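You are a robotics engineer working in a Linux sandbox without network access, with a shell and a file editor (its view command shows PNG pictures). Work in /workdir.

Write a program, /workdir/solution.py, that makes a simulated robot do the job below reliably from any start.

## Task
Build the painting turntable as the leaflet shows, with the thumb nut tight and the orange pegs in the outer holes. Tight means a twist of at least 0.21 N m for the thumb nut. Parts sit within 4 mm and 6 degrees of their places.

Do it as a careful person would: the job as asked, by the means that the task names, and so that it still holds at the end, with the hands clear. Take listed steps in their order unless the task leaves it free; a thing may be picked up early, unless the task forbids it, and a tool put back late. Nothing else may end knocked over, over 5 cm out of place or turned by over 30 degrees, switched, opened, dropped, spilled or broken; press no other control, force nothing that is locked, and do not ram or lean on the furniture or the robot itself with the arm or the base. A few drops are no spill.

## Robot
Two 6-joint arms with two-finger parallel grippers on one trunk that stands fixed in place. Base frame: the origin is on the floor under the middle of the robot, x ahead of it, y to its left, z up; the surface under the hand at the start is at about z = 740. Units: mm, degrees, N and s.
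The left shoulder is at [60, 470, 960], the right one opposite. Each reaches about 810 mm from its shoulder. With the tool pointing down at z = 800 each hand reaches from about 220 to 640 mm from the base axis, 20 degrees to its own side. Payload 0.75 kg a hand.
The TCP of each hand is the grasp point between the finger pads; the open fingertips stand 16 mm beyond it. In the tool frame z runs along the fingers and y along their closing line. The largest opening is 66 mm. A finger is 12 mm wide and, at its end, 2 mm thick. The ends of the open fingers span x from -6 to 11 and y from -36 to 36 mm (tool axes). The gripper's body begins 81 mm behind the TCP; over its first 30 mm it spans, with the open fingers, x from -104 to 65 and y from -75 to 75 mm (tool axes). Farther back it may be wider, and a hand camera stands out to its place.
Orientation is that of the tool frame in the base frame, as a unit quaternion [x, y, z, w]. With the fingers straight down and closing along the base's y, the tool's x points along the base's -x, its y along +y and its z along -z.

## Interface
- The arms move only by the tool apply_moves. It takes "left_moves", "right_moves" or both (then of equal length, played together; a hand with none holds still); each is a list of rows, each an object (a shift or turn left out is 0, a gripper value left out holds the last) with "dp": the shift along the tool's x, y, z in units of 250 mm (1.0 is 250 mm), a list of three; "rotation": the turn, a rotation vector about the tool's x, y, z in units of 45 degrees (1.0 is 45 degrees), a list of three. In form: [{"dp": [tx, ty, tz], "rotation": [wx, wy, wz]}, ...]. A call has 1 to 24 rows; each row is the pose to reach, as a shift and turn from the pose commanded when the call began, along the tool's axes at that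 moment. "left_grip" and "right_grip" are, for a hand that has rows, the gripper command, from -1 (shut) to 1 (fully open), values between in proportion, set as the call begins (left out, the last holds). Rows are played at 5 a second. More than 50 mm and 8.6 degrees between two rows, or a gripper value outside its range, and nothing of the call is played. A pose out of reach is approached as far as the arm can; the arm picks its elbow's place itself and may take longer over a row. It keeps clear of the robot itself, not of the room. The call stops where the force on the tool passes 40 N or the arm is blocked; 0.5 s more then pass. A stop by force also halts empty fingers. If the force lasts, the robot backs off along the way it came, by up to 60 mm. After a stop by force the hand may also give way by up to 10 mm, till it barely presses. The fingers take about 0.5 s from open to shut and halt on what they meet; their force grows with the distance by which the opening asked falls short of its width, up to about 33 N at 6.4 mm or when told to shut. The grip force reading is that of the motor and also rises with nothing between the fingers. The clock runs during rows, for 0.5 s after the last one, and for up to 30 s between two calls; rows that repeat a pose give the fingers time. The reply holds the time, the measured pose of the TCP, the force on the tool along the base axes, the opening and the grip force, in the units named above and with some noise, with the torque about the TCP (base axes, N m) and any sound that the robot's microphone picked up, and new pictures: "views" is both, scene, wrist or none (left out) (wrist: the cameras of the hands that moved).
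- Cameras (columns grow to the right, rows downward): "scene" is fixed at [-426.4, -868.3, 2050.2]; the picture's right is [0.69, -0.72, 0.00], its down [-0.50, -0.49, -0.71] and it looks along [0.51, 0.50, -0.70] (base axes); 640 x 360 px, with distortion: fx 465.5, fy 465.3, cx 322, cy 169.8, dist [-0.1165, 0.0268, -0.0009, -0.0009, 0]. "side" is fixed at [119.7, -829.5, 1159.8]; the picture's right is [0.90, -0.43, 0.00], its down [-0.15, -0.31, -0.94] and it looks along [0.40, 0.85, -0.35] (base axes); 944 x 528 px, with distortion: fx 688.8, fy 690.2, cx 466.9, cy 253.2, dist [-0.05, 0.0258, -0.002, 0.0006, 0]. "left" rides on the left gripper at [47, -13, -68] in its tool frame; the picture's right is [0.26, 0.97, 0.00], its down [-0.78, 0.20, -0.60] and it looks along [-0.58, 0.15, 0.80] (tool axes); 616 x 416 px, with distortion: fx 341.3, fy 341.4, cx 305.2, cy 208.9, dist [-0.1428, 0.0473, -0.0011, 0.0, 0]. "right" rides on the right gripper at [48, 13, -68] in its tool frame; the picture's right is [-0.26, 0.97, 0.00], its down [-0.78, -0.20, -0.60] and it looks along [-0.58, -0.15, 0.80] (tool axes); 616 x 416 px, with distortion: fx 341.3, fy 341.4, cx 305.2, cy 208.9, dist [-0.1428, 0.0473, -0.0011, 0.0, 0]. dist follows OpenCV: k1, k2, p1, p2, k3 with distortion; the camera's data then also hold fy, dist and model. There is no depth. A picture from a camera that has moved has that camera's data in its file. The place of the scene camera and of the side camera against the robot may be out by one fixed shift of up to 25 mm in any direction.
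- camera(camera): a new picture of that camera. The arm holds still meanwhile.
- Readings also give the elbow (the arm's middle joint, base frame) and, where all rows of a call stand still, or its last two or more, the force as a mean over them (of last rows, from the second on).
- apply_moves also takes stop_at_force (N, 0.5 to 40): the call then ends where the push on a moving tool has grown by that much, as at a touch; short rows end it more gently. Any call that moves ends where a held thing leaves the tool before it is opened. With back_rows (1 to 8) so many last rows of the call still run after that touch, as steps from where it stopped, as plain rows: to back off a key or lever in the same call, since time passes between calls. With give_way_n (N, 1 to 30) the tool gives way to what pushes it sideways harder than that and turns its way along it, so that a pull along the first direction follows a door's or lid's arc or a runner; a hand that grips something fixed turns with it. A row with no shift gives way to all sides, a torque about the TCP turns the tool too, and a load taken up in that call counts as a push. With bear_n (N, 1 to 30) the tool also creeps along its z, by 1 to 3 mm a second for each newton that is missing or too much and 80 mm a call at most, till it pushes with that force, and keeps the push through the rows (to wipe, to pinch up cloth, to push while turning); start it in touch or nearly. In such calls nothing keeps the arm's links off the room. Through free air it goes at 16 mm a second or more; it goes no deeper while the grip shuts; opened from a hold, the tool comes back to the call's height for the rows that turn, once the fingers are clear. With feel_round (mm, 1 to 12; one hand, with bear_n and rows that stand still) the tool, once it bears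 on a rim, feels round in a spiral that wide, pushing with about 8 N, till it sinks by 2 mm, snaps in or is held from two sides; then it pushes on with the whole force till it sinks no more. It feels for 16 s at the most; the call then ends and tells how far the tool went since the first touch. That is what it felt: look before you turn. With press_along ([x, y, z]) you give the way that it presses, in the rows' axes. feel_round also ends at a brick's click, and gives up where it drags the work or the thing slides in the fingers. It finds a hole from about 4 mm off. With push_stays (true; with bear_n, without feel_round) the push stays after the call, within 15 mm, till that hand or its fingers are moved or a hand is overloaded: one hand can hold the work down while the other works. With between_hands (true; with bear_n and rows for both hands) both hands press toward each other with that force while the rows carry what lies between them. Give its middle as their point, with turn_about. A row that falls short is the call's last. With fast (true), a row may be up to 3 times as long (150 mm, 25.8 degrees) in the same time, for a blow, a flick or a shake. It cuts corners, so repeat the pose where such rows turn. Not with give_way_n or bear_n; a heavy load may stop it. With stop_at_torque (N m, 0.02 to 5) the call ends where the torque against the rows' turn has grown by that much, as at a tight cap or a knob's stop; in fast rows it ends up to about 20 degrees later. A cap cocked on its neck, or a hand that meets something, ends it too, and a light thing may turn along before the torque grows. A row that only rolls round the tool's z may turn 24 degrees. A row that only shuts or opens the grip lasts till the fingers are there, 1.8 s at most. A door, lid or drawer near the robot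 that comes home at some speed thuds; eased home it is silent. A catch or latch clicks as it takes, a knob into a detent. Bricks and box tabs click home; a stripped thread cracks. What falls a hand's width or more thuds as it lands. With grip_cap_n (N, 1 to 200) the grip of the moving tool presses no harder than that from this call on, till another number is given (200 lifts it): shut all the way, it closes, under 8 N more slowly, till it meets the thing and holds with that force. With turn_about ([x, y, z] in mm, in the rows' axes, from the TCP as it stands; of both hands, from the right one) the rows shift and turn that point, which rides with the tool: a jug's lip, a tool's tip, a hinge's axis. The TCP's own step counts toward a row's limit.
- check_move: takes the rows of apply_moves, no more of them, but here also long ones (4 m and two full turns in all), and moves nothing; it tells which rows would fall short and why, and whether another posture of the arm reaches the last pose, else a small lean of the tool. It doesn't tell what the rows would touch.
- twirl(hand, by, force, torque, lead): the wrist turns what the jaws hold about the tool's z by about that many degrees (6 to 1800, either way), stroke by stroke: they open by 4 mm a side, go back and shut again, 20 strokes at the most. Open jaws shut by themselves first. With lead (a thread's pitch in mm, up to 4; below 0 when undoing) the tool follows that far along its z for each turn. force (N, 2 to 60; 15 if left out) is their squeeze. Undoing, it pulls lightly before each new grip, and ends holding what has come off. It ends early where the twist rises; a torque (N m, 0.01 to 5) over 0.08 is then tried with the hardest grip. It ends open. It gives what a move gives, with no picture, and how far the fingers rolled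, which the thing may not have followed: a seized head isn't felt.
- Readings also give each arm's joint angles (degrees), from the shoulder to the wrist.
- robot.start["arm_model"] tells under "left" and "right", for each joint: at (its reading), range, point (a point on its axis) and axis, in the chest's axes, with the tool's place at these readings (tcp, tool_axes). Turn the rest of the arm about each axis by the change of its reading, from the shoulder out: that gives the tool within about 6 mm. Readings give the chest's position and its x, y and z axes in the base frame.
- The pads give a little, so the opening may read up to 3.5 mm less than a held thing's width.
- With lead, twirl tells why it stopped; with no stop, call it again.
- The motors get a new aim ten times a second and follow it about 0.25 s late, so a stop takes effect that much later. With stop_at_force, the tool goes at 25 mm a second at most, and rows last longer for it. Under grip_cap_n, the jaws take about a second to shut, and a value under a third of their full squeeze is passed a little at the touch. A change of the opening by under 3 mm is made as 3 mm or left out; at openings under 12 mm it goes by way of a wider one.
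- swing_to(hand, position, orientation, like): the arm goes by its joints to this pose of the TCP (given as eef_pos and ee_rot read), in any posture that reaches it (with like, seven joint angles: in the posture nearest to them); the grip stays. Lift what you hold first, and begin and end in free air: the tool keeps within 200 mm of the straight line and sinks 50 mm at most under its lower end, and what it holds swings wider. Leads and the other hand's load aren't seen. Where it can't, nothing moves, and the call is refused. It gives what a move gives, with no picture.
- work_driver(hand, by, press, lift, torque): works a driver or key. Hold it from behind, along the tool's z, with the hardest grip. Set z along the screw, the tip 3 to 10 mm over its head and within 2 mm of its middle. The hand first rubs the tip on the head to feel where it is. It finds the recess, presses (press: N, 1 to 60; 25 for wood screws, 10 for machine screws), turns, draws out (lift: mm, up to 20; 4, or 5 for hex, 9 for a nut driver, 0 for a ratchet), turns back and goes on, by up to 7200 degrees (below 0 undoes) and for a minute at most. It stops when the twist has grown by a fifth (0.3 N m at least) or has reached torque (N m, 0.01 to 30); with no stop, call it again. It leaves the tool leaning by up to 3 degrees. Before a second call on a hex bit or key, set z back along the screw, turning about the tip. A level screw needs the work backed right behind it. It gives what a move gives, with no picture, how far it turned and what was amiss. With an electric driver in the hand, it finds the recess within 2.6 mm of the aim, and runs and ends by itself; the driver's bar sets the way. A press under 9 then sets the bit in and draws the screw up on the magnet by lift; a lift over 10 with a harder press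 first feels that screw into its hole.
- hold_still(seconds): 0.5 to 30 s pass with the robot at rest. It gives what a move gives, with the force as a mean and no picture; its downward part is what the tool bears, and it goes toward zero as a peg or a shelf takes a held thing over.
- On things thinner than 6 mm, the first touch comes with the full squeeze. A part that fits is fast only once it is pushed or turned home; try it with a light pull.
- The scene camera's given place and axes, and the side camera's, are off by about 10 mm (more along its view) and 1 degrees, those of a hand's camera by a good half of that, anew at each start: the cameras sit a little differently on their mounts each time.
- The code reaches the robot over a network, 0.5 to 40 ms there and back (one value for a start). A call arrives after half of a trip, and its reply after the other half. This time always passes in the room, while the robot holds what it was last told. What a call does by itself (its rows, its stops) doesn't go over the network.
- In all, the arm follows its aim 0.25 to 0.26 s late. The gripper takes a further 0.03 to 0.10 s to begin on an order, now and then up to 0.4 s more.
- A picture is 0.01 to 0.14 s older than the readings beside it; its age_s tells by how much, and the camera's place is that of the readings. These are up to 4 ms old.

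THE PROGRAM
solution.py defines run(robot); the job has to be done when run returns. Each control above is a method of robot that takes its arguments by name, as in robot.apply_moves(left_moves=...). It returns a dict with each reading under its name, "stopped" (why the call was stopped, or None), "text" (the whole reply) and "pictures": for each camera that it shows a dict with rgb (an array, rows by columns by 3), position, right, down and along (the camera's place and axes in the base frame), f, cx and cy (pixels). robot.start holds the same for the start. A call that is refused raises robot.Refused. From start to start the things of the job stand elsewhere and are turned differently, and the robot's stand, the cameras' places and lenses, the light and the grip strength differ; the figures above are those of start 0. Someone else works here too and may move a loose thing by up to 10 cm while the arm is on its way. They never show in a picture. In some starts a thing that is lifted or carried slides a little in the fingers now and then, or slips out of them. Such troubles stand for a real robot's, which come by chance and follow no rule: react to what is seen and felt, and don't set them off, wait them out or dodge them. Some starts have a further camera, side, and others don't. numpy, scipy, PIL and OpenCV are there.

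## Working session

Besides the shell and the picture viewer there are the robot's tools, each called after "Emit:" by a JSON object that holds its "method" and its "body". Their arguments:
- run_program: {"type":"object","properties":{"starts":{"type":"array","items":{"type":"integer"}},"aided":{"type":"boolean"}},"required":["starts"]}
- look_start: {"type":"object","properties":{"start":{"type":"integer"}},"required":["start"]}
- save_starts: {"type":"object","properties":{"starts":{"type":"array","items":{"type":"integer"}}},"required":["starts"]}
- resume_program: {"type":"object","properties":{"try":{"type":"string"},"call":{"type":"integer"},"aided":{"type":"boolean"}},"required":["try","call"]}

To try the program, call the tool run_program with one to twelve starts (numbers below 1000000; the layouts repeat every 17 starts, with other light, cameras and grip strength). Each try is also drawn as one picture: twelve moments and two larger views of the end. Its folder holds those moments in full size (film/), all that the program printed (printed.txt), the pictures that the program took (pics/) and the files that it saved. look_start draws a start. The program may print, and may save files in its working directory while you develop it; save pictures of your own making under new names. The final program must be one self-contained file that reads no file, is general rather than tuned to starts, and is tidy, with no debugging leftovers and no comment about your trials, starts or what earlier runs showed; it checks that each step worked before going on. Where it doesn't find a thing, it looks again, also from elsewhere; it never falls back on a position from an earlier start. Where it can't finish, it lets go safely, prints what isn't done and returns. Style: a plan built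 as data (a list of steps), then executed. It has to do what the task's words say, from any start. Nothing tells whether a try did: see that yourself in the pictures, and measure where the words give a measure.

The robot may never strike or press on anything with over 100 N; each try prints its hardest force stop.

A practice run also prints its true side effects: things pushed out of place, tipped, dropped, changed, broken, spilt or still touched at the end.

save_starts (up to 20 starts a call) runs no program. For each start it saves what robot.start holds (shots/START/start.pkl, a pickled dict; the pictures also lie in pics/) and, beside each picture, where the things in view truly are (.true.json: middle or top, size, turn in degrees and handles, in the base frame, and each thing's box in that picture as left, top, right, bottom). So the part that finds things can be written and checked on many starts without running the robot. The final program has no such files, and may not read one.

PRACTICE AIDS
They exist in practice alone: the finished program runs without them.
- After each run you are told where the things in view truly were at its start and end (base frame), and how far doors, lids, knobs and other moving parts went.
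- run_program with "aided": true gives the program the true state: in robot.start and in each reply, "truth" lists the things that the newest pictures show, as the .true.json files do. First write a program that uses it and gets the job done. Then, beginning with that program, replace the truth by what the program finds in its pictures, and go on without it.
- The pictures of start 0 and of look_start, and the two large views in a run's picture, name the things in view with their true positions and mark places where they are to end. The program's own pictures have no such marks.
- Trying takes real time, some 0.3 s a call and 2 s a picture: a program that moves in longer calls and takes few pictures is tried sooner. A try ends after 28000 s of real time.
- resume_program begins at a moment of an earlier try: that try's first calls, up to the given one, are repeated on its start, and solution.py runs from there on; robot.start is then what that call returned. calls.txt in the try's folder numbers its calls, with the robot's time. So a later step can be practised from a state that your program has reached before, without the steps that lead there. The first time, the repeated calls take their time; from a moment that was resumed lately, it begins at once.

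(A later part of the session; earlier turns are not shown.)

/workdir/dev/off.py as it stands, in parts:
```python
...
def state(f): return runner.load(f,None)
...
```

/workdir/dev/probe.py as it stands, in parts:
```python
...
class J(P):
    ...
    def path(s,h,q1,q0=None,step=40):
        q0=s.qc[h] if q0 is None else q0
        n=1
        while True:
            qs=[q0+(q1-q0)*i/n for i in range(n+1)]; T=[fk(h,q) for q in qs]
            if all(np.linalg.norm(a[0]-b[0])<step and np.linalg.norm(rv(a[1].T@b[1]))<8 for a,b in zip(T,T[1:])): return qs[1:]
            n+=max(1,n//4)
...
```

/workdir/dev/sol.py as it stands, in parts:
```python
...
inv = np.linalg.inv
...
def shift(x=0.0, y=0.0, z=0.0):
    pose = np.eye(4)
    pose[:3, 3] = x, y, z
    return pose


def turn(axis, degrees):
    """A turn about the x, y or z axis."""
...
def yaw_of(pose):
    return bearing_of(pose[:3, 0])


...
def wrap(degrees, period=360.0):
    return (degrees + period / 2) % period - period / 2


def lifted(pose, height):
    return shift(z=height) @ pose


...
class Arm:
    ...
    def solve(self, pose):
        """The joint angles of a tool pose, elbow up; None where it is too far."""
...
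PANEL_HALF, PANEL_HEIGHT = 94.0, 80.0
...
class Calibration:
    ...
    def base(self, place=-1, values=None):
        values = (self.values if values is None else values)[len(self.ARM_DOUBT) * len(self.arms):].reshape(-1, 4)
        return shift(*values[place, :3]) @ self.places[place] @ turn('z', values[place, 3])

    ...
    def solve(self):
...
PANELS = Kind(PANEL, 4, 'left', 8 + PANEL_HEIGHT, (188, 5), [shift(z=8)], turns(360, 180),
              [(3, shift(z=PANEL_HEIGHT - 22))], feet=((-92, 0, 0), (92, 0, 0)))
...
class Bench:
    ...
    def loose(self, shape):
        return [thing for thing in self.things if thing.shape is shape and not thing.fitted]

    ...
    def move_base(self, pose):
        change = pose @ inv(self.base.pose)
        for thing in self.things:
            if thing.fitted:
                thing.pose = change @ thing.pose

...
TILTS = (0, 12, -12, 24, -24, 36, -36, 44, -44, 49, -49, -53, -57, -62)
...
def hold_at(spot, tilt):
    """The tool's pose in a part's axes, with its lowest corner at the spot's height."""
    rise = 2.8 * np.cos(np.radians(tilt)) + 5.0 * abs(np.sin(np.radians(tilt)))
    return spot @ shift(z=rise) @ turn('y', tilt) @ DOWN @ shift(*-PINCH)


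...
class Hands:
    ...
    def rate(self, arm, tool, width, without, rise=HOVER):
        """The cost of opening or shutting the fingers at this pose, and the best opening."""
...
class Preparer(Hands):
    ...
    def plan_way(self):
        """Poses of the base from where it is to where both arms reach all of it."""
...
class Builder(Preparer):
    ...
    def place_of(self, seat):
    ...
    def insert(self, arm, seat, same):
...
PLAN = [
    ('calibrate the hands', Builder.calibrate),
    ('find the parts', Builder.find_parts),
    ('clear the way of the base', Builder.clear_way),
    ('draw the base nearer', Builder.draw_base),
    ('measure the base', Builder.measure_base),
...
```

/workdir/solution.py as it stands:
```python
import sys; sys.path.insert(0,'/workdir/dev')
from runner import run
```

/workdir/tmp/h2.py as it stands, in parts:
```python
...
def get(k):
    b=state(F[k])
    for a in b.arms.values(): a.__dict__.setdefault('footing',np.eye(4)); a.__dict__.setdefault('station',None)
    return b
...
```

```bash
cd /workdir && cat dev/runner.py tmp/h2.py dev/off.py tmp/ed.py dev/lg.sh build.py; ls runs | tail -30
```

```text
import os
os.environ.setdefault('OMP_NUM_THREADS','1'); os.environ.setdefault('OPENBLAS_NUM_THREADS','1')
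import sys,pickle,time,json,traceback,io
import sol
from sol import *
cv2.setNumThreads(1)
class Proxy:
    def __init__(s,robot): s.r=robot; s.start=robot.start; s.Refused=robot.Refused
    def __getattr__(s,name):
        f=getattr(s.r,name)
        def g(**k):
            sol.CALLS[0]+=1; r=f(**k)
            t=r.get('text','')
            for l in t.splitlines():
                if any(w in l.lower() for w in ('sound','heard','stopped','reach','slid','left the')): note('!!',l[:200])
            return r
        return g
SHARED={'shape:'+s.name:s for s in list(KINDS)+[BASE,LEAFLET,RACK,STAND,hand_shape(22)]}
class P(pickle.Pickler):
    def persistent_id(s,o):
        if isinstance(o,Proxy): return 'robot'
        if isinstance(o,Shape) and o.name!='hand': return 'shape:'+o.name
def load(f,robot):
    class U(pickle.Unpickler):
        def persistent_load(s,i): return robot if i=='robot' else SHARED[i]
    return U(open(f,'rb')).load()
def save(b,f):
    for a in b.arms.values(): a.reply={k:v for k,v in a.reply.items() if k!='pictures'}
    P(open(f,'wb')).dump(b)
def run(robot):
    cfg=json.load(open('/workdir/dev/cfg.json')); robot=Proxy(robot); sol.LOG[0]=open('log.txt','w'); t0=time.time()
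    first=0
    if cfg.get('state'):
        b=load(cfg['state'],robot); first,sol.CALLS[0]=map(int,os.path.basename(cfg['state'])[:-4].split('_')[1:])
        first=cfg.get('first',first)
        for a in b.arms.values(): a.__dict__.setdefault('station',None); a.__dict__.setdefault('free_height',740)
        for t in cfg.get('do',[]): exec(t,dict(vars(sol),b=b))
    else: b=Builder(robot)
    if cfg.get('script'):
        exec(open(cfg['script']).read(),dict(vars(sol),b=b,robot=robot,save=save)); return
    sol.TRIES=cfg.get('tries',sol.TRIES)
    for i in range(first,min(len(PLAN),cfg.get('last',99))):
        note('=== step',i,PLAN[i][0],'wall %.0f cpu %.0f'%(time.time()-t0,time.process_time()))
        try:
            if not b.carry_out(PLAN[i]): print('failed in step',i); b.stand_clear(); return
        except Exception: note(traceback.format_exc()); print('crashed in step',i,traceback.format_exc()[-400:]); return
        save(b,'state_%d_%d.pkl'%(i+1,sol.CALLS[0]))
    if not cfg.get('last'): b.stand_clear()
    print('done wall %.0f cpu %.0f calls %d'%(time.time()-t0,time.process_time(),sol.CALLS[0]))
import sys; sys.path.insert(0,'/workdir/dev')
from off import *
F={}
for f in sorted(glob.glob('/workdir/runs/0[4-9]*/state_2_*.pkl')): F[int(f.split('start')[1].split('/')[0])%17]=f
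def get(k):
    b=state(F[k])
    for a in b.arms.values(): a.__dict__.setdefault('footing',np.eye(4)); a.__dict__.setdefault('station',None)
    return b
if __name__=='__main__':
  for k in sorted(F):
    b=get(k); out=[]
    for t in b.bench.things:
        if t.shape in KINDS and t.shape is not STRIP:
            arm=b.arms[t.kind.side]; r=norm((t.middle-arm.shoulder)[:2])
            if r>660 or r<300: out.append('%s(%.0f %.0f) r%.0f'%(t.shape.name,*t.middle[:2],r))
    print(k,out)
import os
os.environ.setdefault('OMP_NUM_THREADS','1'); os.environ.setdefault('OPENBLAS_NUM_THREADS','1')
import sys; sys.path.insert(0,'/workdir/dev')
from dbg import *
import runner,sol
sol.LOG[0]=None
def state(f): return runner.load(f,None)
def snapload(f):
    p,items,others=pickle.load(open(f,'rb')); return p,[(SHAPES[n],po) for n,po in items],others
def rect(p,pose,half=(20,20),s=15,grid=5,g=.5):
    xs=(np.arange(2*half[0]*s)+.5)/s-half[0]; ys=half[1]-(np.arange(2*half[1]*s)+.5)/s
    pts=np.dstack(np.meshgrid(xs,ys,[0.])); u=p.project(put(pose,pts)).astype('f4')
    im=cv2.remap(bgr(p,g),u[...,0],u[...,1],cv2.INTER_CUBIC)
    for x in np.arange(-200,200,grid):
        for y in np.arange(-200,200,grid):
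            c=(int((x+half[0])*s),int((half[1]-y)*s))
            cv2.circle(im,c,2 if (x or y) else 4,(0,255,255) if (x%10 or y%10) else (255,0,255),-1)
    return im
A,B,C,D,E,F,G,H,I=['/workdir/src/'+n+'.py' for n in 'a_geometry b_arm c_shapes d_picture e_calibration f_finding g_handling h_building i_fitting'.split()]
J='/workdir/src/j_plan.py'
def sub(p,a,b,n=1):
    s=open(p).read(); assert s.count(a)>=1,(p,a); assert n==0 or s.count(a)==1,('many',p,a); open(p,'w').write(s.replace(a,b))
def cut(p,a,z,new):
    s=open(p).read(); i=s.index(a); j=s.index(z,i+1) if z else len(s); open(p,'w').write(s[:i]+new+s[j:])
#!/bin/bash
# usage: lg.sh rundir [from-step] [to-step]
grep -v '      \. \|travel\| lag \|^  File\|^    [a-z~^]\|^$\|  base \| drag ' /workdir/runs/$1/log.txt | sed -n "/step ${2:-[0-9]*} /,/step ${3:-99} /p" | cut -c1-${W:-190}
import glob,sys,re
src=''.join(open(f).read() for f in sorted(glob.glob('/workdir/src/[a-z]_*.py')))
open('/workdir/dev/sol.py','w').write(src+'\n\n'+open('/workdir/dev/hooks.py').read())
clean=''.join(l for l in src.splitlines(True) if not l.rstrip().endswith('# dbg'))
open('/workdir/dev/final.py','w').write(clean)
if 'final' in sys.argv: open('/workdir/solution.py','w').write(clean)
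053_start38
053_start43
053_start44
053_start47
053_start49
053_start50
053_start58
054_start49
055_start49
056_start39
056_start42
056_start45
056_start46
056_start48
056_start51
056_start52
056_start53
056_start57
057_start42
058_start45
059_start49
060_start59
060_start60
060_start61
060_start64
060_start66
060_start67
060_start71
060_start74
060_start75
```

```bash
cd /workdir && W=220 dev/lg.sh 060_start75 23 24 | head -60; ls runs/060_start75/ | head -50
```

```text
1063 === step 23 fit panel 1 wall 2323 cpu 309
1067   work [(327.8 17.7 767.8 y5.3 l0.0) m0.99 s0.72 t1.00] was (327.9 17.7 768.5 y5.2 l0.0)
1067   cross [(328.3 16.8 776.8 y95.9 l0.2) m0.80 s0.86 t1.00] spin -0.00
1069   host left base [(328.0 17.5 768.6 y5.3 l0.0) m1.00 s0.38 t1.00] change [ 0.17 -0.18  0.09  0.    0.03  0.01]
1069   post [(436.6 -72.7 752.4 y5.1 l0.2) m0.86 s1.00 t1.00] top [  99.8 -100.2   79.9]
1071   host left base [(327.6 17.4 768.5 y5.3 l0.0) m1.00 s0.24 t1.00] change [-0.11 -0.31  0.    0.   -0.    0.04]
1071   post [(237.4 -91.1 752.5 y5.0 l0.3) m0.81 s1.00 t1.00] top [ -99.5 -100.    80. ]
1071   grasp panel (470.8 299.8 748.0 y12.5 l0.0) tool (473.9 300.5 821.8 y-167.5 l180.0) cost 4.29 opening 25
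1074   see panel [(473.1 300.3 747.8 y12.4 l0.0) m0.89 s0.66 t0.75] moved [ 2.3  0.5 -0.2]
1077   see panel [(472.6 300.3 748.1 y12.4 l0.0) m0.93 s0.66 t0.74] moved [-0.5 -0.1  0.3]
1080   shut 1.80 33.60 error [-0.1   0.88  0.16 -0.17  0.05  0.03]
1084   load panel [(472.3 300.7 785.5 y12.5 l0.3) m1.00 s0.14 t0.69] change [ 0.    0.08  0.05 -0.03 -0.51 -0.05] or 1.00 [ 1.   0.1 -0.  -0.  -1.4  0.1] width 1.80
1093   see panel [(295.8 248.6 739.6 y-29.6 l0.0) m0.99 s0.66 t0.82] moved [ 0.8 -1.4 -0.4]
1093   grasp panel (295.8 248.6 739.6 y-29.6 l0.0) tool (298.6 247.0 813.4 y150.4 l180.0) cost 2.63 opening 25
1096   see panel [(296.6 248.2 739.2 y-29.6 l0.0) m0.99 s0.65 t0.83] moved [ 0.8 -0.4 -0.4]
1099   see panel [(296.8 248.1 739.0 y-29.7 l0.0) m0.98 s0.66 t0.85] moved [ 0.2 -0.  -0.2]
1102   shut 1.80 32.70 error [-0.18  0.45 -0.32 -0.16  0.22 -0.04]
1106   load panel [(296.1 250.0 778.1 y-29.8 l0.0) m0.95 s0.14 t0.79] change [-0.    0.23 -0.2   0.07 -0.29  0.03] or 0.90 [ 1.   0.1 -1.8 -0.  -1.8  0.1] width 1.80
1115   see panel [(294.5 249.7 739.8 y-29.7 l0.0) m0.98 s0.66 t0.82] moved [-0.5 -0.3 -0.2]
1115   grasp panel (294.5 249.7 739.8 y-29.7 l0.0) tool (297.3 248.1 813.6 y150.3 l180.0) cost 2.63 opening 25
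1118   see panel [(293.7 249.8 739.6 y-29.7 l0.0) m0.98 s0.65 t0.87] moved [-0.8  0.1 -0.2]
1121   see panel [(293.6 250.0 739.9 y-29.8 l0.0) m0.98 s0.66 t0.87] moved [-0.1  0.2  0.3]
1124   shut 1.80 33.10 error [ 0.45  1.06  0.6   0.14 -0.06 -0.04]
1128   load panel [(294.5 250.6 778.7 y-29.7 l0.5) m0.95 s0.14 t0.78] change [-0.    0.11  0.07 -0.   -0.35  0.06] or 1.00 [ 1.   0.1 -0.9  0.  -1.8  0.1] width 1.80
1138   see panel [(297.0 247.1 739.8 y-29.5 l0.0) m0.96 s0.66 t0.81] moved [ 2.  -2.9 -0.2]
1138   grasp panel (297.0 247.1 739.8 y-29.5 l0.0) tool (299.8 245.5 813.6 y150.5 l180.0) cost 2.63 opening 25
1141   see panel [(297.4 247.3 739.5 y-29.5 l0.0) m0.98 s0.65 t0.87] moved [ 0.3  0.2 -0.3]
1146   see panel [(297.4 247.3 739.6 y-29.5 l0.0) m0.98 s0.66 t0.88] moved [0.  0.1 0.1]
1149   shut 1.80 33.30 error [ 0.38  0.13  0.15 -0.37  0.27  0.01]
1153   load panel [(295.9 247.6 777.9 y-29.5 l0.5) m0.95 s0.14 t0.72] change [-0.    0.17 -0.08  0.02 -0.21  0.06] or 0.95 [ 1.   0.1 -0.8 -0.  -0.5  0. ] width 1.80
1162   see panel [(297.4 243.1 739.9 y-32.6 l0.0) m0.17 s0.66 t0.72] moved [ 2.4 -6.9 -0.1]
1162   grasp panel (295.0 250.0 740.0 y-30.0 l0.0) tool (297.8 248.4 813.8 y150.0 l180.0) cost 2.63 opening 25
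1165   see panel [(305.4 238.5 739.9 y-32.8 l0.0) m0.19 s0.70 t0.77] moved [ 10.4 -11.5  -0.1]
1165 TROUBLE fit panel 1 the panel was not where it had been Traceback (most recent call last):
sol.Trouble: the panel was not where it had been
1181   find panel [(305.7 232.7 748.0 y156.5 l0.0) m0.23 s0.64 t0.74]
1181   find panel [(575.7 249.2 748.0 y12.6 l0.0) m0.30 s0.80 t0.40]
1181   find panel [(588.2 215.4 748.0 y12.4 l0.0) m0.29 s0.98 t0.29]
1181   find panel [(718.8 131.2 748.0 y88.6 l0.0) m0.42 s0.62 t0.15]
1181   find panel [(409.2 175.7 748.0 y12.6 l0.0) m0.50 s0.82 t0.52]
1189   find panel [(388.6 245.2 748.0 y12.3 l0.0) m0.38 s0.97 t0.70]
1189   find panel [(575.7 249.2 748.0 y12.6 l0.0) m0.30 s0.80 t0.40]
1189   find panel [(402.6 175.6 748.0 y12.0 l0.0) m0.42 s0.86 t0.45]
1189   find panel [(582.6 217.2 748.0 y14.7 l0.0) m0.20 s0.88 t0.35]
1189   find panel [(718.8 131.2 748.0 y88.6 l0.0) m0.42 s0.62 t0.15]
1208   find panel [(405.9 176.1 748.0 y11.8 l0.0) m0.46 s0.87 t0.45]
1208   find panel [(383.1 243.7 748.0 y12.5 l0.0) m0.37 s0.97 t0.77]
1208   find panel [(586.2 215.0 748.0 y12.3 l0.0) m0.39 s0.80 t0.39]
1208   find panel [(389.2 208.0 748.0 y12.5 l0.0) m0.41 s0.97 t0.50]
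1208   find panel [(275.9 238.7 748.0 y156.3 l0.0) m0.23 s0.90 t0.90]
1219   find panel [(404.3 175.6 748.0 y12.1 l0.0) m0.47 s0.99 t0.49]
1219   find panel [(381.7 243.4 748.0 y12.5 l0.0) m0.45 s0.88 t0.75]
1219   find panel [(586.3 215.0 748.0 y12.2 l0.0) m0.48 s0.89 t0.40]
1219   find panel [(387.8 208.3 748.0 y12.5 l0.0) m0.46 s0.97 t0.59]
1243   find panel [(381.3 243.6 748.0 y12.5 l0.0) m0.50 s0.84 t0.77]
1243   find panel [(404.7 175.7 748.0 y12.1 l0.0) m0.47 s0.99 t0.55]
1243   find panel [(585.4 213.9 748.0 y11.4 l0.0) m0.56 s0.86 t0.40]
1247   work [(327.7 17.9 768.1 y5.2 l0.0) m0.98 s0.71 t1.00] was (327.8 17.7 768.5 y5.3 l0.0)
1247   cross [(328.2 16.8 776.9 y95.9 l0.3) m0.81 s0.87 t1.00] spin 0.02
1249   host left base [(327.6 17.5 768.6 y5.3 l0.0) m1.00 s0.25 t1.00] change [ 0.02 -0.4   0.04  0.01 -0.01  0.05]
calls.txt
film
film.png
log.txt
pics
printed.txt
snaps
solution.py
state_10_375.pkl
state_11_428.pkl
state_12_666.pkl
state_13_671.pkl
state_14_676.pkl
state_15_717.pkl
state_16_758.pkl
state_17_801.pkl
state_18_843.pkl
state_19_864.pkl
state_1_41.pkl
state_20_910.pkl
state_21_957.pkl
state_22_1000.pkl
state_23_1063.pkl
state_2_68.pkl
state_3_117.pkl
state_4_194.pkl
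state_5_215.pkl
state_6_254.pkl
state_7_292.pkl
state_8_328.pkl
state_9_365.pkl
```

```bash
cd /workdir && python3 build.py && cat > tmp/r1.py <<'E'
import sys; sys.path.insert(0,'/workdir/dev')
from off import *
b=state('/workdir/runs/060_start75/state_23_1063.pkl')
arm=b.arms['left']
print(arm.shoulder,arm.offsets)
seat=PLAN[23][2]
place=b.place_of(seat); print(place.round(2))
for x in (0,30,60,-30,-60):
  for tilt in TILTS:
    hold=hold_at(shift(x,0,PANEL_HEIGHT-22),tilt)
    for same in PANELS.alike[:1]:
        tool=place@same@hold
        js=[arm.solve(inv(arm.footing)@lifted(tool,h)) for h in (0,seat.mouth+22)]
        g=b.rate(arm,tool,3,(),seat.mouth+22)
        print(x,tilt,[None if j is None else (j-arm.offsets).round(0).tolist() for j in js],g and round(g.cost,1))
E
python3 tmp/r1.py; grep -h "^[0-9]* *dragged\|calibrated left" runs/0[5-6]*/log.txt | grep calibrated | awk 'NR%2==0' | cut -c1-70
```

```text
[ 59.9 470.1 959.9] [-1.22  0.13 -0.63  3.33  0.28 -1.11]
[[  1.    -0.09   0.   337.03]
 [  0.09   1.     0.   -81.88]
 [  0.     0.     1.   768.51]
 [  0.     0.     0.     1.  ]]
0 0 [None, None] None
0 12 [None, None] None
0 -12 [None, None] None
0 24 [None, None] None
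0 -24 [[-70.0, 61.0, 33.0, 20.0, 80.0, -78.0], None] None
0 36 [None, None] None
0 -36 [[-73.0, 59.0, 42.0, 33.0, 75.0, -87.0], [-73.0, 57.0, 25.0, 32.0, 90.0, -76.0]] None
0 44 [None, None] None
0 -44 [[-76.0, 59.0, 45.0, 42.0, 74.0, -93.0], [-76.0, 54.0, 35.0, 40.0, 85.0, -82.0]] 12.2
0 49 [None, None] None
0 -49 [[-77.0, 60.0, 47.0, 48.0, 74.0, -97.0], [-77.0, 54.0, 39.0, 46.0, 83.0, -86.0]] None
0 -53 [[-78.0, 60.0, 47.0, 52.0, 75.0, -100.0], [-78.0, 54.0, 41.0, 50.0, 82.0, -89.0]] None
0 -57 [[-79.0, 61.0, 48.0, 56.0, 75.0, -103.0], [-79.0, 54.0, 43.0, 54.0, 82.0, -92.0]] None
0 -62 [[-80.0, 63.0, 48.0, 61.0, 77.0, -106.0], [-80.0, 54.0, 45.0, 59.0, 82.0, -95.0]] None
30 0 [None, None] None
30 12 [None, None] None
30 -12 [None, None] None
30 24 [None, None] None
30 -24 [[-67.0, 66.0, 23.0, 20.0, 84.0, -73.0], None] None
30 36 [None, None] None
30 -36 [[-70.0, 61.0, 37.0, 33.0, 75.0, -83.0], None] None
30 44 [None, None] None
30 -44 [[-73.0, 61.0, 42.0, 42.0, 73.0, -90.0], [-73.0, 57.0, 30.0, 40.0, 85.0, -79.0]] None
30 49 [None, None] None
30 -49 [[-74.0, 61.0, 44.0, 48.0, 73.0, -94.0], [-74.0, 56.0, 35.0, 45.0, 82.0, -83.0]] 13.4
30 -53 [[-75.0, 62.0, 45.0, 52.0, 73.0, -97.0], [-75.0, 55.0, 38.0, 50.0, 81.0, -86.0]] None
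30 -57 [[-76.0, 62.0, 46.0, 56.0, 74.0, -100.0], [-76.0, 55.0, 41.0, 54.0, 80.0, -89.0]] None
30 -62 [[-77.0, 64.0, 46.0, 62.0, 75.0, -104.0], [-77.0, 55.0, 43.0, 59.0, 80.0, -93.0]] None
60 0 [None, None] None
60 12 [None, None] None
60 -12 [None, None] None
60 24 [None, None] None
60 -24 [None, None] None
60 36 [None, None] None
60 -36 [[-68.0, 65.0, 30.0, 32.0, 77.0, -79.0], None] None
60 44 [None, None] None
60 -44 [[-70.0, 63.0, 37.0, 41.0, 73.0, -86.0], [-70.0, 63.0, 18.0, 39.0, 87.0, -73.0]] None
60 49 [None, None] None
60 -49 [[-71.0, 63.0, 40.0, 47.0, 72.0, -90.0], [-71.0, 59.0, 29.0, 45.0, 82.0, -79.0]] None
60 -53 [[-72.0, 63.0, 41.0, 52.0, 72.0, -94.0], [-72.0, 58.0, 33.0, 49.0, 80.0, -82.0]] 9.4
60 -57 [[-73.0, 64.0, 43.0, 56.0, 72.0, -97.0], [-73.0, 57.0, 37.0, 54.0, 79.0, -86.0]] 8.3
60 -62 [[-74.0, 65.0, 43.0, 62.0, 73.0, -101.0], [-74.0, 57.0, 40.0, 59.0, 78.0, -90.0]] 9.2
-30 0 [None, None] None
-30 12 [None, None] None
-30 -12 [[-68.0, 63.0, 28.0, 8.0, 86.0, -74.0], None] None
-30 24 [None, None] None
-30 -24 [[-72.0, 58.0, 39.0, 21.0, 79.0, -82.0], None] None
-30 36 [None, None] None
-30 -36 [[-76.0, 57.0, 45.0, 34.0, 76.0, -90.0], [-76.0, 54.0, 31.0, 32.0, 89.0, -80.0]] 10.0
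-30 44 [None, None] None
-30 -44 [[-79.0, 58.0, 48.0, 42.0, 75.0, -96.0], [-79.0, 53.0, 38.0, 41.0, 86.0, -85.0]] 7.5
-30 49 [None, None] None
-30 -49 [[-80.0, 59.0, 48.0, 47.0, 76.0, -100.0], [-80.0, 53.0, 41.0, 46.0, 85.0, -89.0]] 6.7
-30 -53 [[-81.0, 60.0, 49.0, 52.0, 77.0, -102.0], [-81.0, 53.0, 43.0, 50.0, 84.0, -91.0]] 6.2
-30 -57 [[-82.0, 61.0, 49.0, 56.0, 78.0, -105.0], [-82.0, 53.0, 44.0, 54.0, 84.0, -94.0]] 7.2
-30 -62 [[-83.0, 62.0, 49.0, 61.0, 79.0, -107.0], [-83.0, 54.0, 46.0, 59.0, 84.0, -97.0]] 10.0
-60 0 [[-67.0, 66.0, 21.0, -3.0, 93.0, -72.0], None] None
-60 12 [None, None] None
-60 -12 [[-71.0, 59.0, 36.0, 8.0, 83.0, -78.0], None] None
-60 24 [None, None] None
-60 -24 [[-75.0, 56.0, 43.0, 21.0, 78.0, -85.0], [-75.0, 58.0, 21.0, 21.0, 97.0, -77.0]] None
-60 36 [None, None] None
-60 -36 [[-79.0, 56.0, 47.0, 34.0, 77.0, -93.0], [-79.0, 53.0, 34.0, 33.0, 90.0, -84.0]] 11.3
-60 44 [None, None] None
-60 -44 [[-82.0, 57.0, 49.0, 42.0, 77.0, -99.0], [-82.0, 52.0, 39.0, 41.0, 88.0, -88.0]] 9.0
-60 49 [None, None] None
-60 -49 [[-83.0, 58.0, 49.0, 47.0, 78.0, -102.0], [-83.0, 52.0, 42.0, 46.0, 87.0, -91.0]] 8.3
-60 -53 [[-84.0, 60.0, 49.0, 51.0, 79.0, -104.0], [-84.0, 53.0, 43.0, 50.0, 87.0, -93.0]] None
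-60 -57 [[-85.0, 61.0, 49.0, 55.0, 80.0, -106.0], [-85.0, 53.0, 44.0, 54.0, 87.0, -96.0]] None
-60 -62 [[-86.0, 63.0, 49.0, 60.0, 82.0, -109.0], [-86.0, 54.0, 46.0, 59.0, 87.0, -98.0]] None
 147 calibrated left (327.1 0.2 768.1 y-6.1 l0.0) [-1.14 -0.13 -0.11  
 166 calibrated left (324.3 18.3 767.1 y-2.2 l0.0) [ 0.45 -0.1   0.32 
 171 calibrated left (325.5 22.3 767.8 y-4.5 l0.0) [-0.61 -0.05  0.25 
 161 calibrated left (323.4 47.5 767.9 y-7.2 l0.0) [-0.37 -0.08 -0.25 
 166 calibrated left (332.5 45.3 768.0 y-9.2 l0.0) [ 0.81 -0.32 -0.31 
 172 calibrated left (331.4 43.0 767.7 y-2.7 l0.0) [-0.34  0.17 -0.04 
 146 calibrated left (325.1 36.9 767.5 y-3.9 l0.0) [-0.18  0.19 -0.05 
 170 calibrated left (326.2 27.6 768.5 y0.5 l0.0) [-1.26  0.16 -0.66  
 194 calibrated left (325.8 37.7 768.2 y-4.7 l0.0) [ 0.38 -0.21 -0.57 
  41 calibrated left (557.7 24.1 768.1 y0.5 l0.0) [ 0.97 -0.03  0.29 -
  41 calibrated left (563.1 23.1 767.9 y0.1 l0.0) [-1.13  0.09  0.19  
  43 calibrated left (558.0 11.8 767.3 y-1.0 l0.0) [-0.58 -0.42  0.36 
  41 calibrated left (560.6 23.2 768.4 y0.6 l0.0) [ 1.62 -0.39 -0.42 -
  41 calibrated left (556.2 18.9 767.9 y-0.2 l0.0) [-1.64 -0.11  0.32 
  41 calibrated left (564.2 19.8 768.5 y0.0 l0.0) [-0.32 -0.15 -0.24  
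  41 calibrated left (558.7 -41.3 767.8 y-1.0 l0.0) [-0.37 -0.26  0.32
  41 calibrated left (559.7 19.1 767.7 y-0.1 l0.0) [ 0.85  0.3   0.28 
  43 calibrated left (557.3 19.7 768.1 y0.1 l0.0) [-0.56 -0.17  0.39  
  41 calibrated left (560.2 23.1 768.2 y0.2 l0.0) [-0.34 -0.01 -0.38  
  41 calibrated left (561.2 21.2 768.3 y0.2 l0.0) [ 0.79 -0.32 -0.37 -
  41 calibrated left (559.2 17.8 768.1 y-0.2 l0.0) [-0.33  0.13 -0.04 
  43 calibrated left (555.5 18.9 767.9 y-0.1 l0.0) [-0.15  0.3  -0.04 
  41 calibrated left (558.8 -37.2 768.4 y-0.9 l0.0) [-1.15 -0.05 -0.06
  41 calibrated left (558.5 -41.1 767.6 y-1.0 l0.0) [-0.41 -0.25  0.39
  41 calibrated left (560.3 20.0 769.0 y-0.2 l0.0) [-1.21  0.13 -0.62 
```

```bash
cd /workdir && for d in runs/05[3-9]_* runs/060_*; do echo $d $(grep -h " way " $d/log.txt | head -1 | cut -c1-50) '|' $(grep -h "calibrated left" $d/log.txt | tail -1 | cut -c20-55) '|' $(sed -n '/step 19 /,$p' $d/log.txt | grep ' grasp ' | sed 's/.*grasp \([a-z]*\).*cost \([0-9.]*\).*/\2/' | tr '\n' ' '); done; grep -h "thing " runs/060_start75/log.txt | cut -c1-80
```

```text
runs/053_start37 68 === step 2 clear the way of the base wall 156 | t (327.1 0.2 768.1 y-6.1 l0.0) [-1.1 | 12.13 5.78 11.36 14.40 2.77 17.61 10.54 6.97 6.85
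runs/053_start38 67 === step 2 clear the way of the base wall 156 | t (324.3 18.3 767.1 y-2.2 l0.0) [ 0. | 9.42 5.23 2.78 8.21 17.90 10.23 6.98 5.41
runs/053_start43 70 === step 2 clear the way of the base wall 165 | t (325.5 22.3 767.8 y-4.5 l0.0) [-0. | 8.49 4.63 5.79 10.14 12.91 10.06 6.89 6.11
runs/053_start44 85 === step 2 clear the way of the base wall 181 | t (323.4 47.5 767.9 y-7.2 l0.0) [-0. | 8.88 3.28 2.83 3.40 10.09 8.69 9.11 8.74
runs/053_start47 67 === step 2 clear the way of the base wall 163 | t (332.5 45.3 768.0 y-9.2 l0.0) [ 0. | 8.21 3.03 4.77 14.61 2.72 10.39 9.69 9.65 9.68 6.93 6.15
runs/053_start49 70 === step 2 clear the way of the base wall 156 | t (331.4 43.0 767.7 y-2.7 l0.0) [-0. | 8.86 2.78 8.84 17.82 2.81 12.57 8.73 6.79 5.31
runs/053_start50 68 === step 2 clear the way of the base wall 156 | t (325.1 36.9 767.5 y-3.9 l0.0) [-0. | 10.10 3.17 6.02 13.27 14.05 8.96 6.90 5.40
runs/053_start58 68 === step 2 clear the way of the base wall 155 | t (326.2 27.6 768.5 y0.5 l0.0) [-1.2 | 7.98 4.58 5.65 10.21 2.77 14.01 8.86 6.93 5.36
runs/054_start49 | |
runs/055_start49 | |
runs/056_start39 68 === step 2 clear the way of the base wall 292 | t (325.8 37.7 768.2 y-4.7 l0.0) [ 0. | 8.03 5.16 4.36 6.23 11.38 9.17 6.87 5.50
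runs/056_start42 67 === step 2 clear the way of the base wall 343 | t (559.3 19.2 768.0 y-0.1 l0.0) [ 0. |
runs/056_start45 68 === step 2 clear the way of the base wall 311 | t (325.0 47.4 767.8 y-5.9 l0.0) [ 0. | 9.97 3.66 2.73 6.00 12.25 8.68 5.22 5.37
runs/056_start46 68 === step 2 clear the way of the base wall 319 | t (322.7 45.3 767.6 y-7.4 l0.0) [-1. | 8.30 3.35 17.08 9.03 11.16 8.90 7.72 6.74
runs/056_start48 69 === step 2 clear the way of the base wall 344 | t (333.7 42.7 767.1 y-9.4 l0.0) [-0. | 8.62 3.32 2.71 13.70 2.78 11.39 10.41 7.02 5.43
runs/056_start51 68 === step 2 clear the way of the base wall 325 | t (324.3 43.2 768.1 y-6.4 l0.0) [ 1. | 8.50 3.19 3.18 12.31 2.85 10.47 8.95 5.28 5.35
runs/056_start52 67 === step 2 clear the way of the base wall 323 | t (324.1 47.0 767.7 y-6.7 l0.0) [-1. | 8.04 3.30 4.28 8.38 11.40 6.84 6.79 5.32
runs/056_start53 67 === step 2 clear the way of the base wall 297 | t (324.9 46.9 768.2 y-2.3 l0.0) [-0. | 8.07 2.84 4.97 6.89 10.95 8.40 6.81 5.48
runs/056_start57 67 === step 2 clear the way of the base wall 355 | t (328.6 45.0 767.5 y-3.6 l0.0) [-0. | 9.04 2.87 2.84 7.80 10.89 8.67 8.43 7.08
runs/057_start42 | |
runs/058_start45 | |
runs/059_start49 | |
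runs/060_start59 67 === step 2 clear the way of the base wall 235 | t (325.6 50.8 767.5 y-7.4 l0.0) [ 0. | 8.86 3.89 3.06 8.01 10.33 8.79 6.83 7.14
runs/060_start60 69 === step 2 clear the way of the base wall 240 | t (334.2 33.0 767.8 y-7.1 l0.0) [-0. | 8.72 4.59 5.93 9.54 11.30 10.37 7.09 6.52
runs/060_start61 68 === step 2 clear the way of the base wall 213 | t (326.9 49.7 767.9 y-4.7 l0.0) [-0. |
runs/060_start64 68 === step 2 clear the way of the base wall 232 | t (327.6 47.5 768.1 y-3.1 l0.0) [ 0. | 8.02 2.81 4.79 14.56 2.76 10.72 8.52 6.90 7.37
runs/060_start66 67 === step 2 clear the way of the base wall 231 | t (331.5 50.3 767.9 y-12.7 l0.0) [-0 | 9.01 3.43 8.99 17.68 2.70 9.79 9.95 6.95 5.33
runs/060_start67 70 === step 2 clear the way of the base wall 237 | t (325.9 43.1 767.5 y-1.0 l0.0) [-0. | 9.62 3.03 6.17 13.24 14.09 8.54 6.94 5.31
runs/060_start71 68 === step 2 clear the way of the base wall 230 | t (329.1 -12.6 768.1 y5.2 l0.0) [-1. |
runs/060_start74 67 === step 2 clear the way of the base wall 225 | t (329.0 41.0 767.3 y-3.0 l0.0) [-0. | 9.08 2.87 2.85 7.81 12.03 8.81 8.42 7.20
runs/060_start75 68 === step 2 clear the way of the base wall 253 | t (327.5 17.9 768.5 y5.2 l0.0) [-1.2 | 7.97 4.46 5.52 10.24 3.01 4.29 2.63 2.63 2.63 2.63 4.30 2.63 2.63 2.63 2.63 4.51 2.62 4.66 2.62
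  68 thing base (560.3 20.0 769.0 y-0.2 l0.0)
  68 thing robot stand (0.0 0.0 740.0 y0.0 l0.0)
  68 thing leaflet (717.5 19.7 745.8 y5.2 l1.3)
  68 thing panel (493.9 194.5 748.0 y12.5 l0.0)
  68 thing panel (478.5 264.7 748.0 y12.4 l0.0)
  68 thing panel (486.3 229.6 748.0 y12.4 l0.0)
  68 thing panel (470.8 299.8 748.0 y12.5 l0.0)
  68 thing post (607.7 253.4 740.0 y89.8 l0.0)
  68 thing post (470.4 394.7 740.0 y21.5 l0.0)
  68 thing post (757.0 328.2 740.0 y30.8 l0.0)
  68 thing post (617.7 399.3 740.0 y65.7 l0.0)
  68 thing peg strip (576.7 -391.3 740.0 y8.3 l0.0)
  68 thing cross arm (649.1 -322.1 752.0 y3.6 l180.0)
  68 thing cross arm (555.8 -244.9 740.0 y173.9 l0.0)
  68 thing hub (393.8 -228.0 740.0 y67.1 l0.0)
  68 thing bearing (395.0 14.1 740.0 y0.0 l0.0)
  68 thing thumb nut (603.5 -174.8 740.0 y15.6 l0.0)
  68 thing peg (787.0 -361.1 740.0 y-0.0 l0.0)
  68 thing peg (722.9 -230.7 740.0 y0.0 l0.0)
  68 thing peg (553.6 -394.8 747.0 y0.0 l0.0)
  68 thing peg (336.7 -343.0 740.0 y-0.0 l0.0)
  68 thing rack (482.4 247.1 740.0 y12.5 l0.0)
```

```bash
cd /workdir && cat > tmp/r2.py <<'E'
import sys; sys.path.insert(0,'/workdir/tmp')
from h2 import *
for k in sorted(F):
    b=get(k); way=b.plan_way(); r=b.bench.loose(RACK)[0]
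    print(k,'base',at(b.bench.base.pose)[:2].round(),'goal',at(way[-1])[:2].round(),'rack',at(r.pose)[:2].round(),round(wrap(yaw_of(r.pose),180)))
E
python3 tmp/r2.py; cat > tmp/r3.py <<'E'
import sys; sys.path.insert(0,'/workdir/dev')
from off import *
b=state('/workdir/runs/060_start75/state_23_1063.pkl')
arm=b.arms['left']; arm.offsets[:]=0
seat=PLAN[23][2]
for y in (-30,-15,0,15,30,45):
  for yaw in (-12,-6,0,6,12):
    b.bench.move_base(shift(325+abs(yaw),y,768)@turn('z',yaw))
    place=b.place_of(seat); out=[]
    for x in (0,-25,-50):
      r=[(round(g.cost,1),tilt) for tilt in TILTS if tilt<0 for g in [b.rate(arm,place@hold_at(shift(x,0,PANEL_HEIGHT-22),tilt),3,(),seat.mouth+22)] if g]
      out.append((x,min(r,default=None),len(r)))
    print(y,yaw,out)
E
python3 tmp/r3.py
```

```text
0 base [561.  23.] goal [326.  40.] rack [470. 263.] -26
1 base [556.  19.] goal [325.  45.] rack [556. 253.] -21
2 base [564.  20.] goal [325.  45.] rack [491. 266.] -16
3 base [559. -37.] goal [326.  -5.] rack [524. 212.] 14
4 base [561.  16.] goal [325.  20.] rack [494. 228.] 0
5 base [559.  19.] goal [325.  35.] rack [480. 254.] 11
6 base [558. -41.] goal [326.  45.] rack [571. 211.] -3
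7 base [560.  20.] goal [325.  25.] rack [482. 247.] 12
8 base [560.  19.] goal [325.  35.] rack [461. 244.] 2
9 base [557.  20.] goal [325.  20.] rack [467. 230.] 3
10 base [560.  23.] goal [325.  45.] rack [601. 252.] 17
11 base [558.  24.] goal [325.  45.] rack [506. 261.] -24
12 base [563.  23.] goal [325.  45.] rack [573. 248.] -15
13 base [561.  21.] goal [325.  35.] rack [461. 243.] -8
14 base [558.  12.] goal [326.  45.] rack [537. 260.] 8
15 base [559.  18.] goal [325.  45.] rack [531. 275.] 3
16 base [556.  19.] goal [325.  35.] rack [516. 238.] -6
-30 -12 [(0, (np.float64(11.8), -44), 1), (-25, (np.float64(5.3), -49), 4), (-50, (np.float64(5.1), -49), 3)]
-30 -6 [(0, None, 0), (-25, (np.float64(9.6), -53), 2), (-50, (np.float64(9.4), -49), 2)]
-30 0 [(0, None, 0), (-25, None, 0), (-50, None, 0)]
-30 6 [(0, None, 0), (-25, None, 0), (-50, None, 0)]
-30 12 [(0, None, 0), (-25, None, 0), (-50, None, 0)]
-15 -12 [(0, (np.float64(7.8), -44), 2), (-25, (np.float64(3.5), -44), 4), (-50, (np.float64(4.1), -36), 4)]
-15 -6 [(0, (np.float64(12.8), -44), 1), (-25, (np.float64(5.5), -49), 3), (-50, (np.float64(5.8), -49), 3)]
-15 0 [(0, None, 0), (-25, (np.float64(16.7), -57), 1), (-50, None, 0)]
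-15 6 [(0, None, 0), (-25, None, 0), (-50, None, 0)]
-15 12 [(0, None, 0), (-25, None, 0), (-50, None, 0)]
0 -12 [(0, (np.float64(5.1), -36), 2), (-25, (np.float64(2.5), -36), 5), (-50, (np.float64(3.6), -36), 4)]
0 -6 [(0, (np.float64(8.2), -44), 2), (-25, (np.float64(3.8), -49), 4), (-50, (np.float64(4.6), -36), 4)]
0 0 [(0, (np.float64(13.6), -44), 1), (-25, (np.float64(6.1), -53), 4), (-50, (np.float64(7.2), -49), 3)]
0 6 [(0, None, 0), (-25, None, 0), (-50, None, 0)]
0 12 [(0, None, 0), (-25, None, 0), (-50, None, 0)]
15 -12 [(0, (np.float64(4.0), -36), 3), (-25, (np.float64(2.3), -36), 5), (-50, (np.float64(2.5), -24), 5)]
15 -6 [(0, (np.float64(5.1), -36), 2), (-25, (np.float64(2.6), -36), 5), (-50, (np.float64(3.6), -36), 4)]
15 0 [(0, (np.float64(8.4), -44), 2), (-25, (np.float64(4.1), -49), 5), (-50, (np.float64(5.1), -49), 4)]
15 6 [(0, None, 0), (-25, (np.float64(7.7), -57), 5), (-50, (np.float64(9.8), -49), 3)]
15 12 [(0, None, 0), (-25, None, 0), (-50, None, 0)]
30 -12 [(0, (np.float64(4.0), -36), 3), (-25, (np.float64(2.2), -24), 6), (-50, (np.float64(2.4), -24), 5)]
30 -6 [(0, (np.float64(4.0), -36), 3), (-25, (np.float64(2.3), -36), 6), (-50, (np.float64(2.5), -24), 5)]
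30 0 [(0, (np.float64(5.1), -36), 3), (-25, (np.float64(2.8), -36), 6), (-50, (np.float64(3.7), -36), 5)]
30 6 [(0, (np.float64(9.3), -44), 2), (-25, (np.float64(4.7), -53), 6), (-50, (np.float64(6.0), -49), 5)]
30 12 [(0, None, 0), (-25, (np.float64(10.7), -57), 3), (-50, (np.float64(13.1), -62), 2)]
45 -12 [(0, (np.float64(4.0), -36), 4), (-25, (np.float64(2.2), -24), 6), (-50, (np.float64(1.9), -12), 5)]
45 -6 [(0, (np.float64(4.0), -36), 4), (-25, (np.float64(2.2), -24), 6), (-50, (np.float64(2.3), -12), 5)]
45 0 [(0, (np.float64(4.0), -36), 3), (-25, (np.float64(2.3), -36), 7), (-50, (np.float64(2.5), -24), 5)]
45 6 [(0, (np.float64(5.4), -36), 3), (-25, (np.float64(3.1), -36), 7), (-50, (np.float64(4.1), -36), 6)]
45 12 [(0, (np.float64(10.2), -44), 2), (-25, (np.float64(5.8), -53), 6), (-50, (np.float64(7.1), -53), 6)]
```

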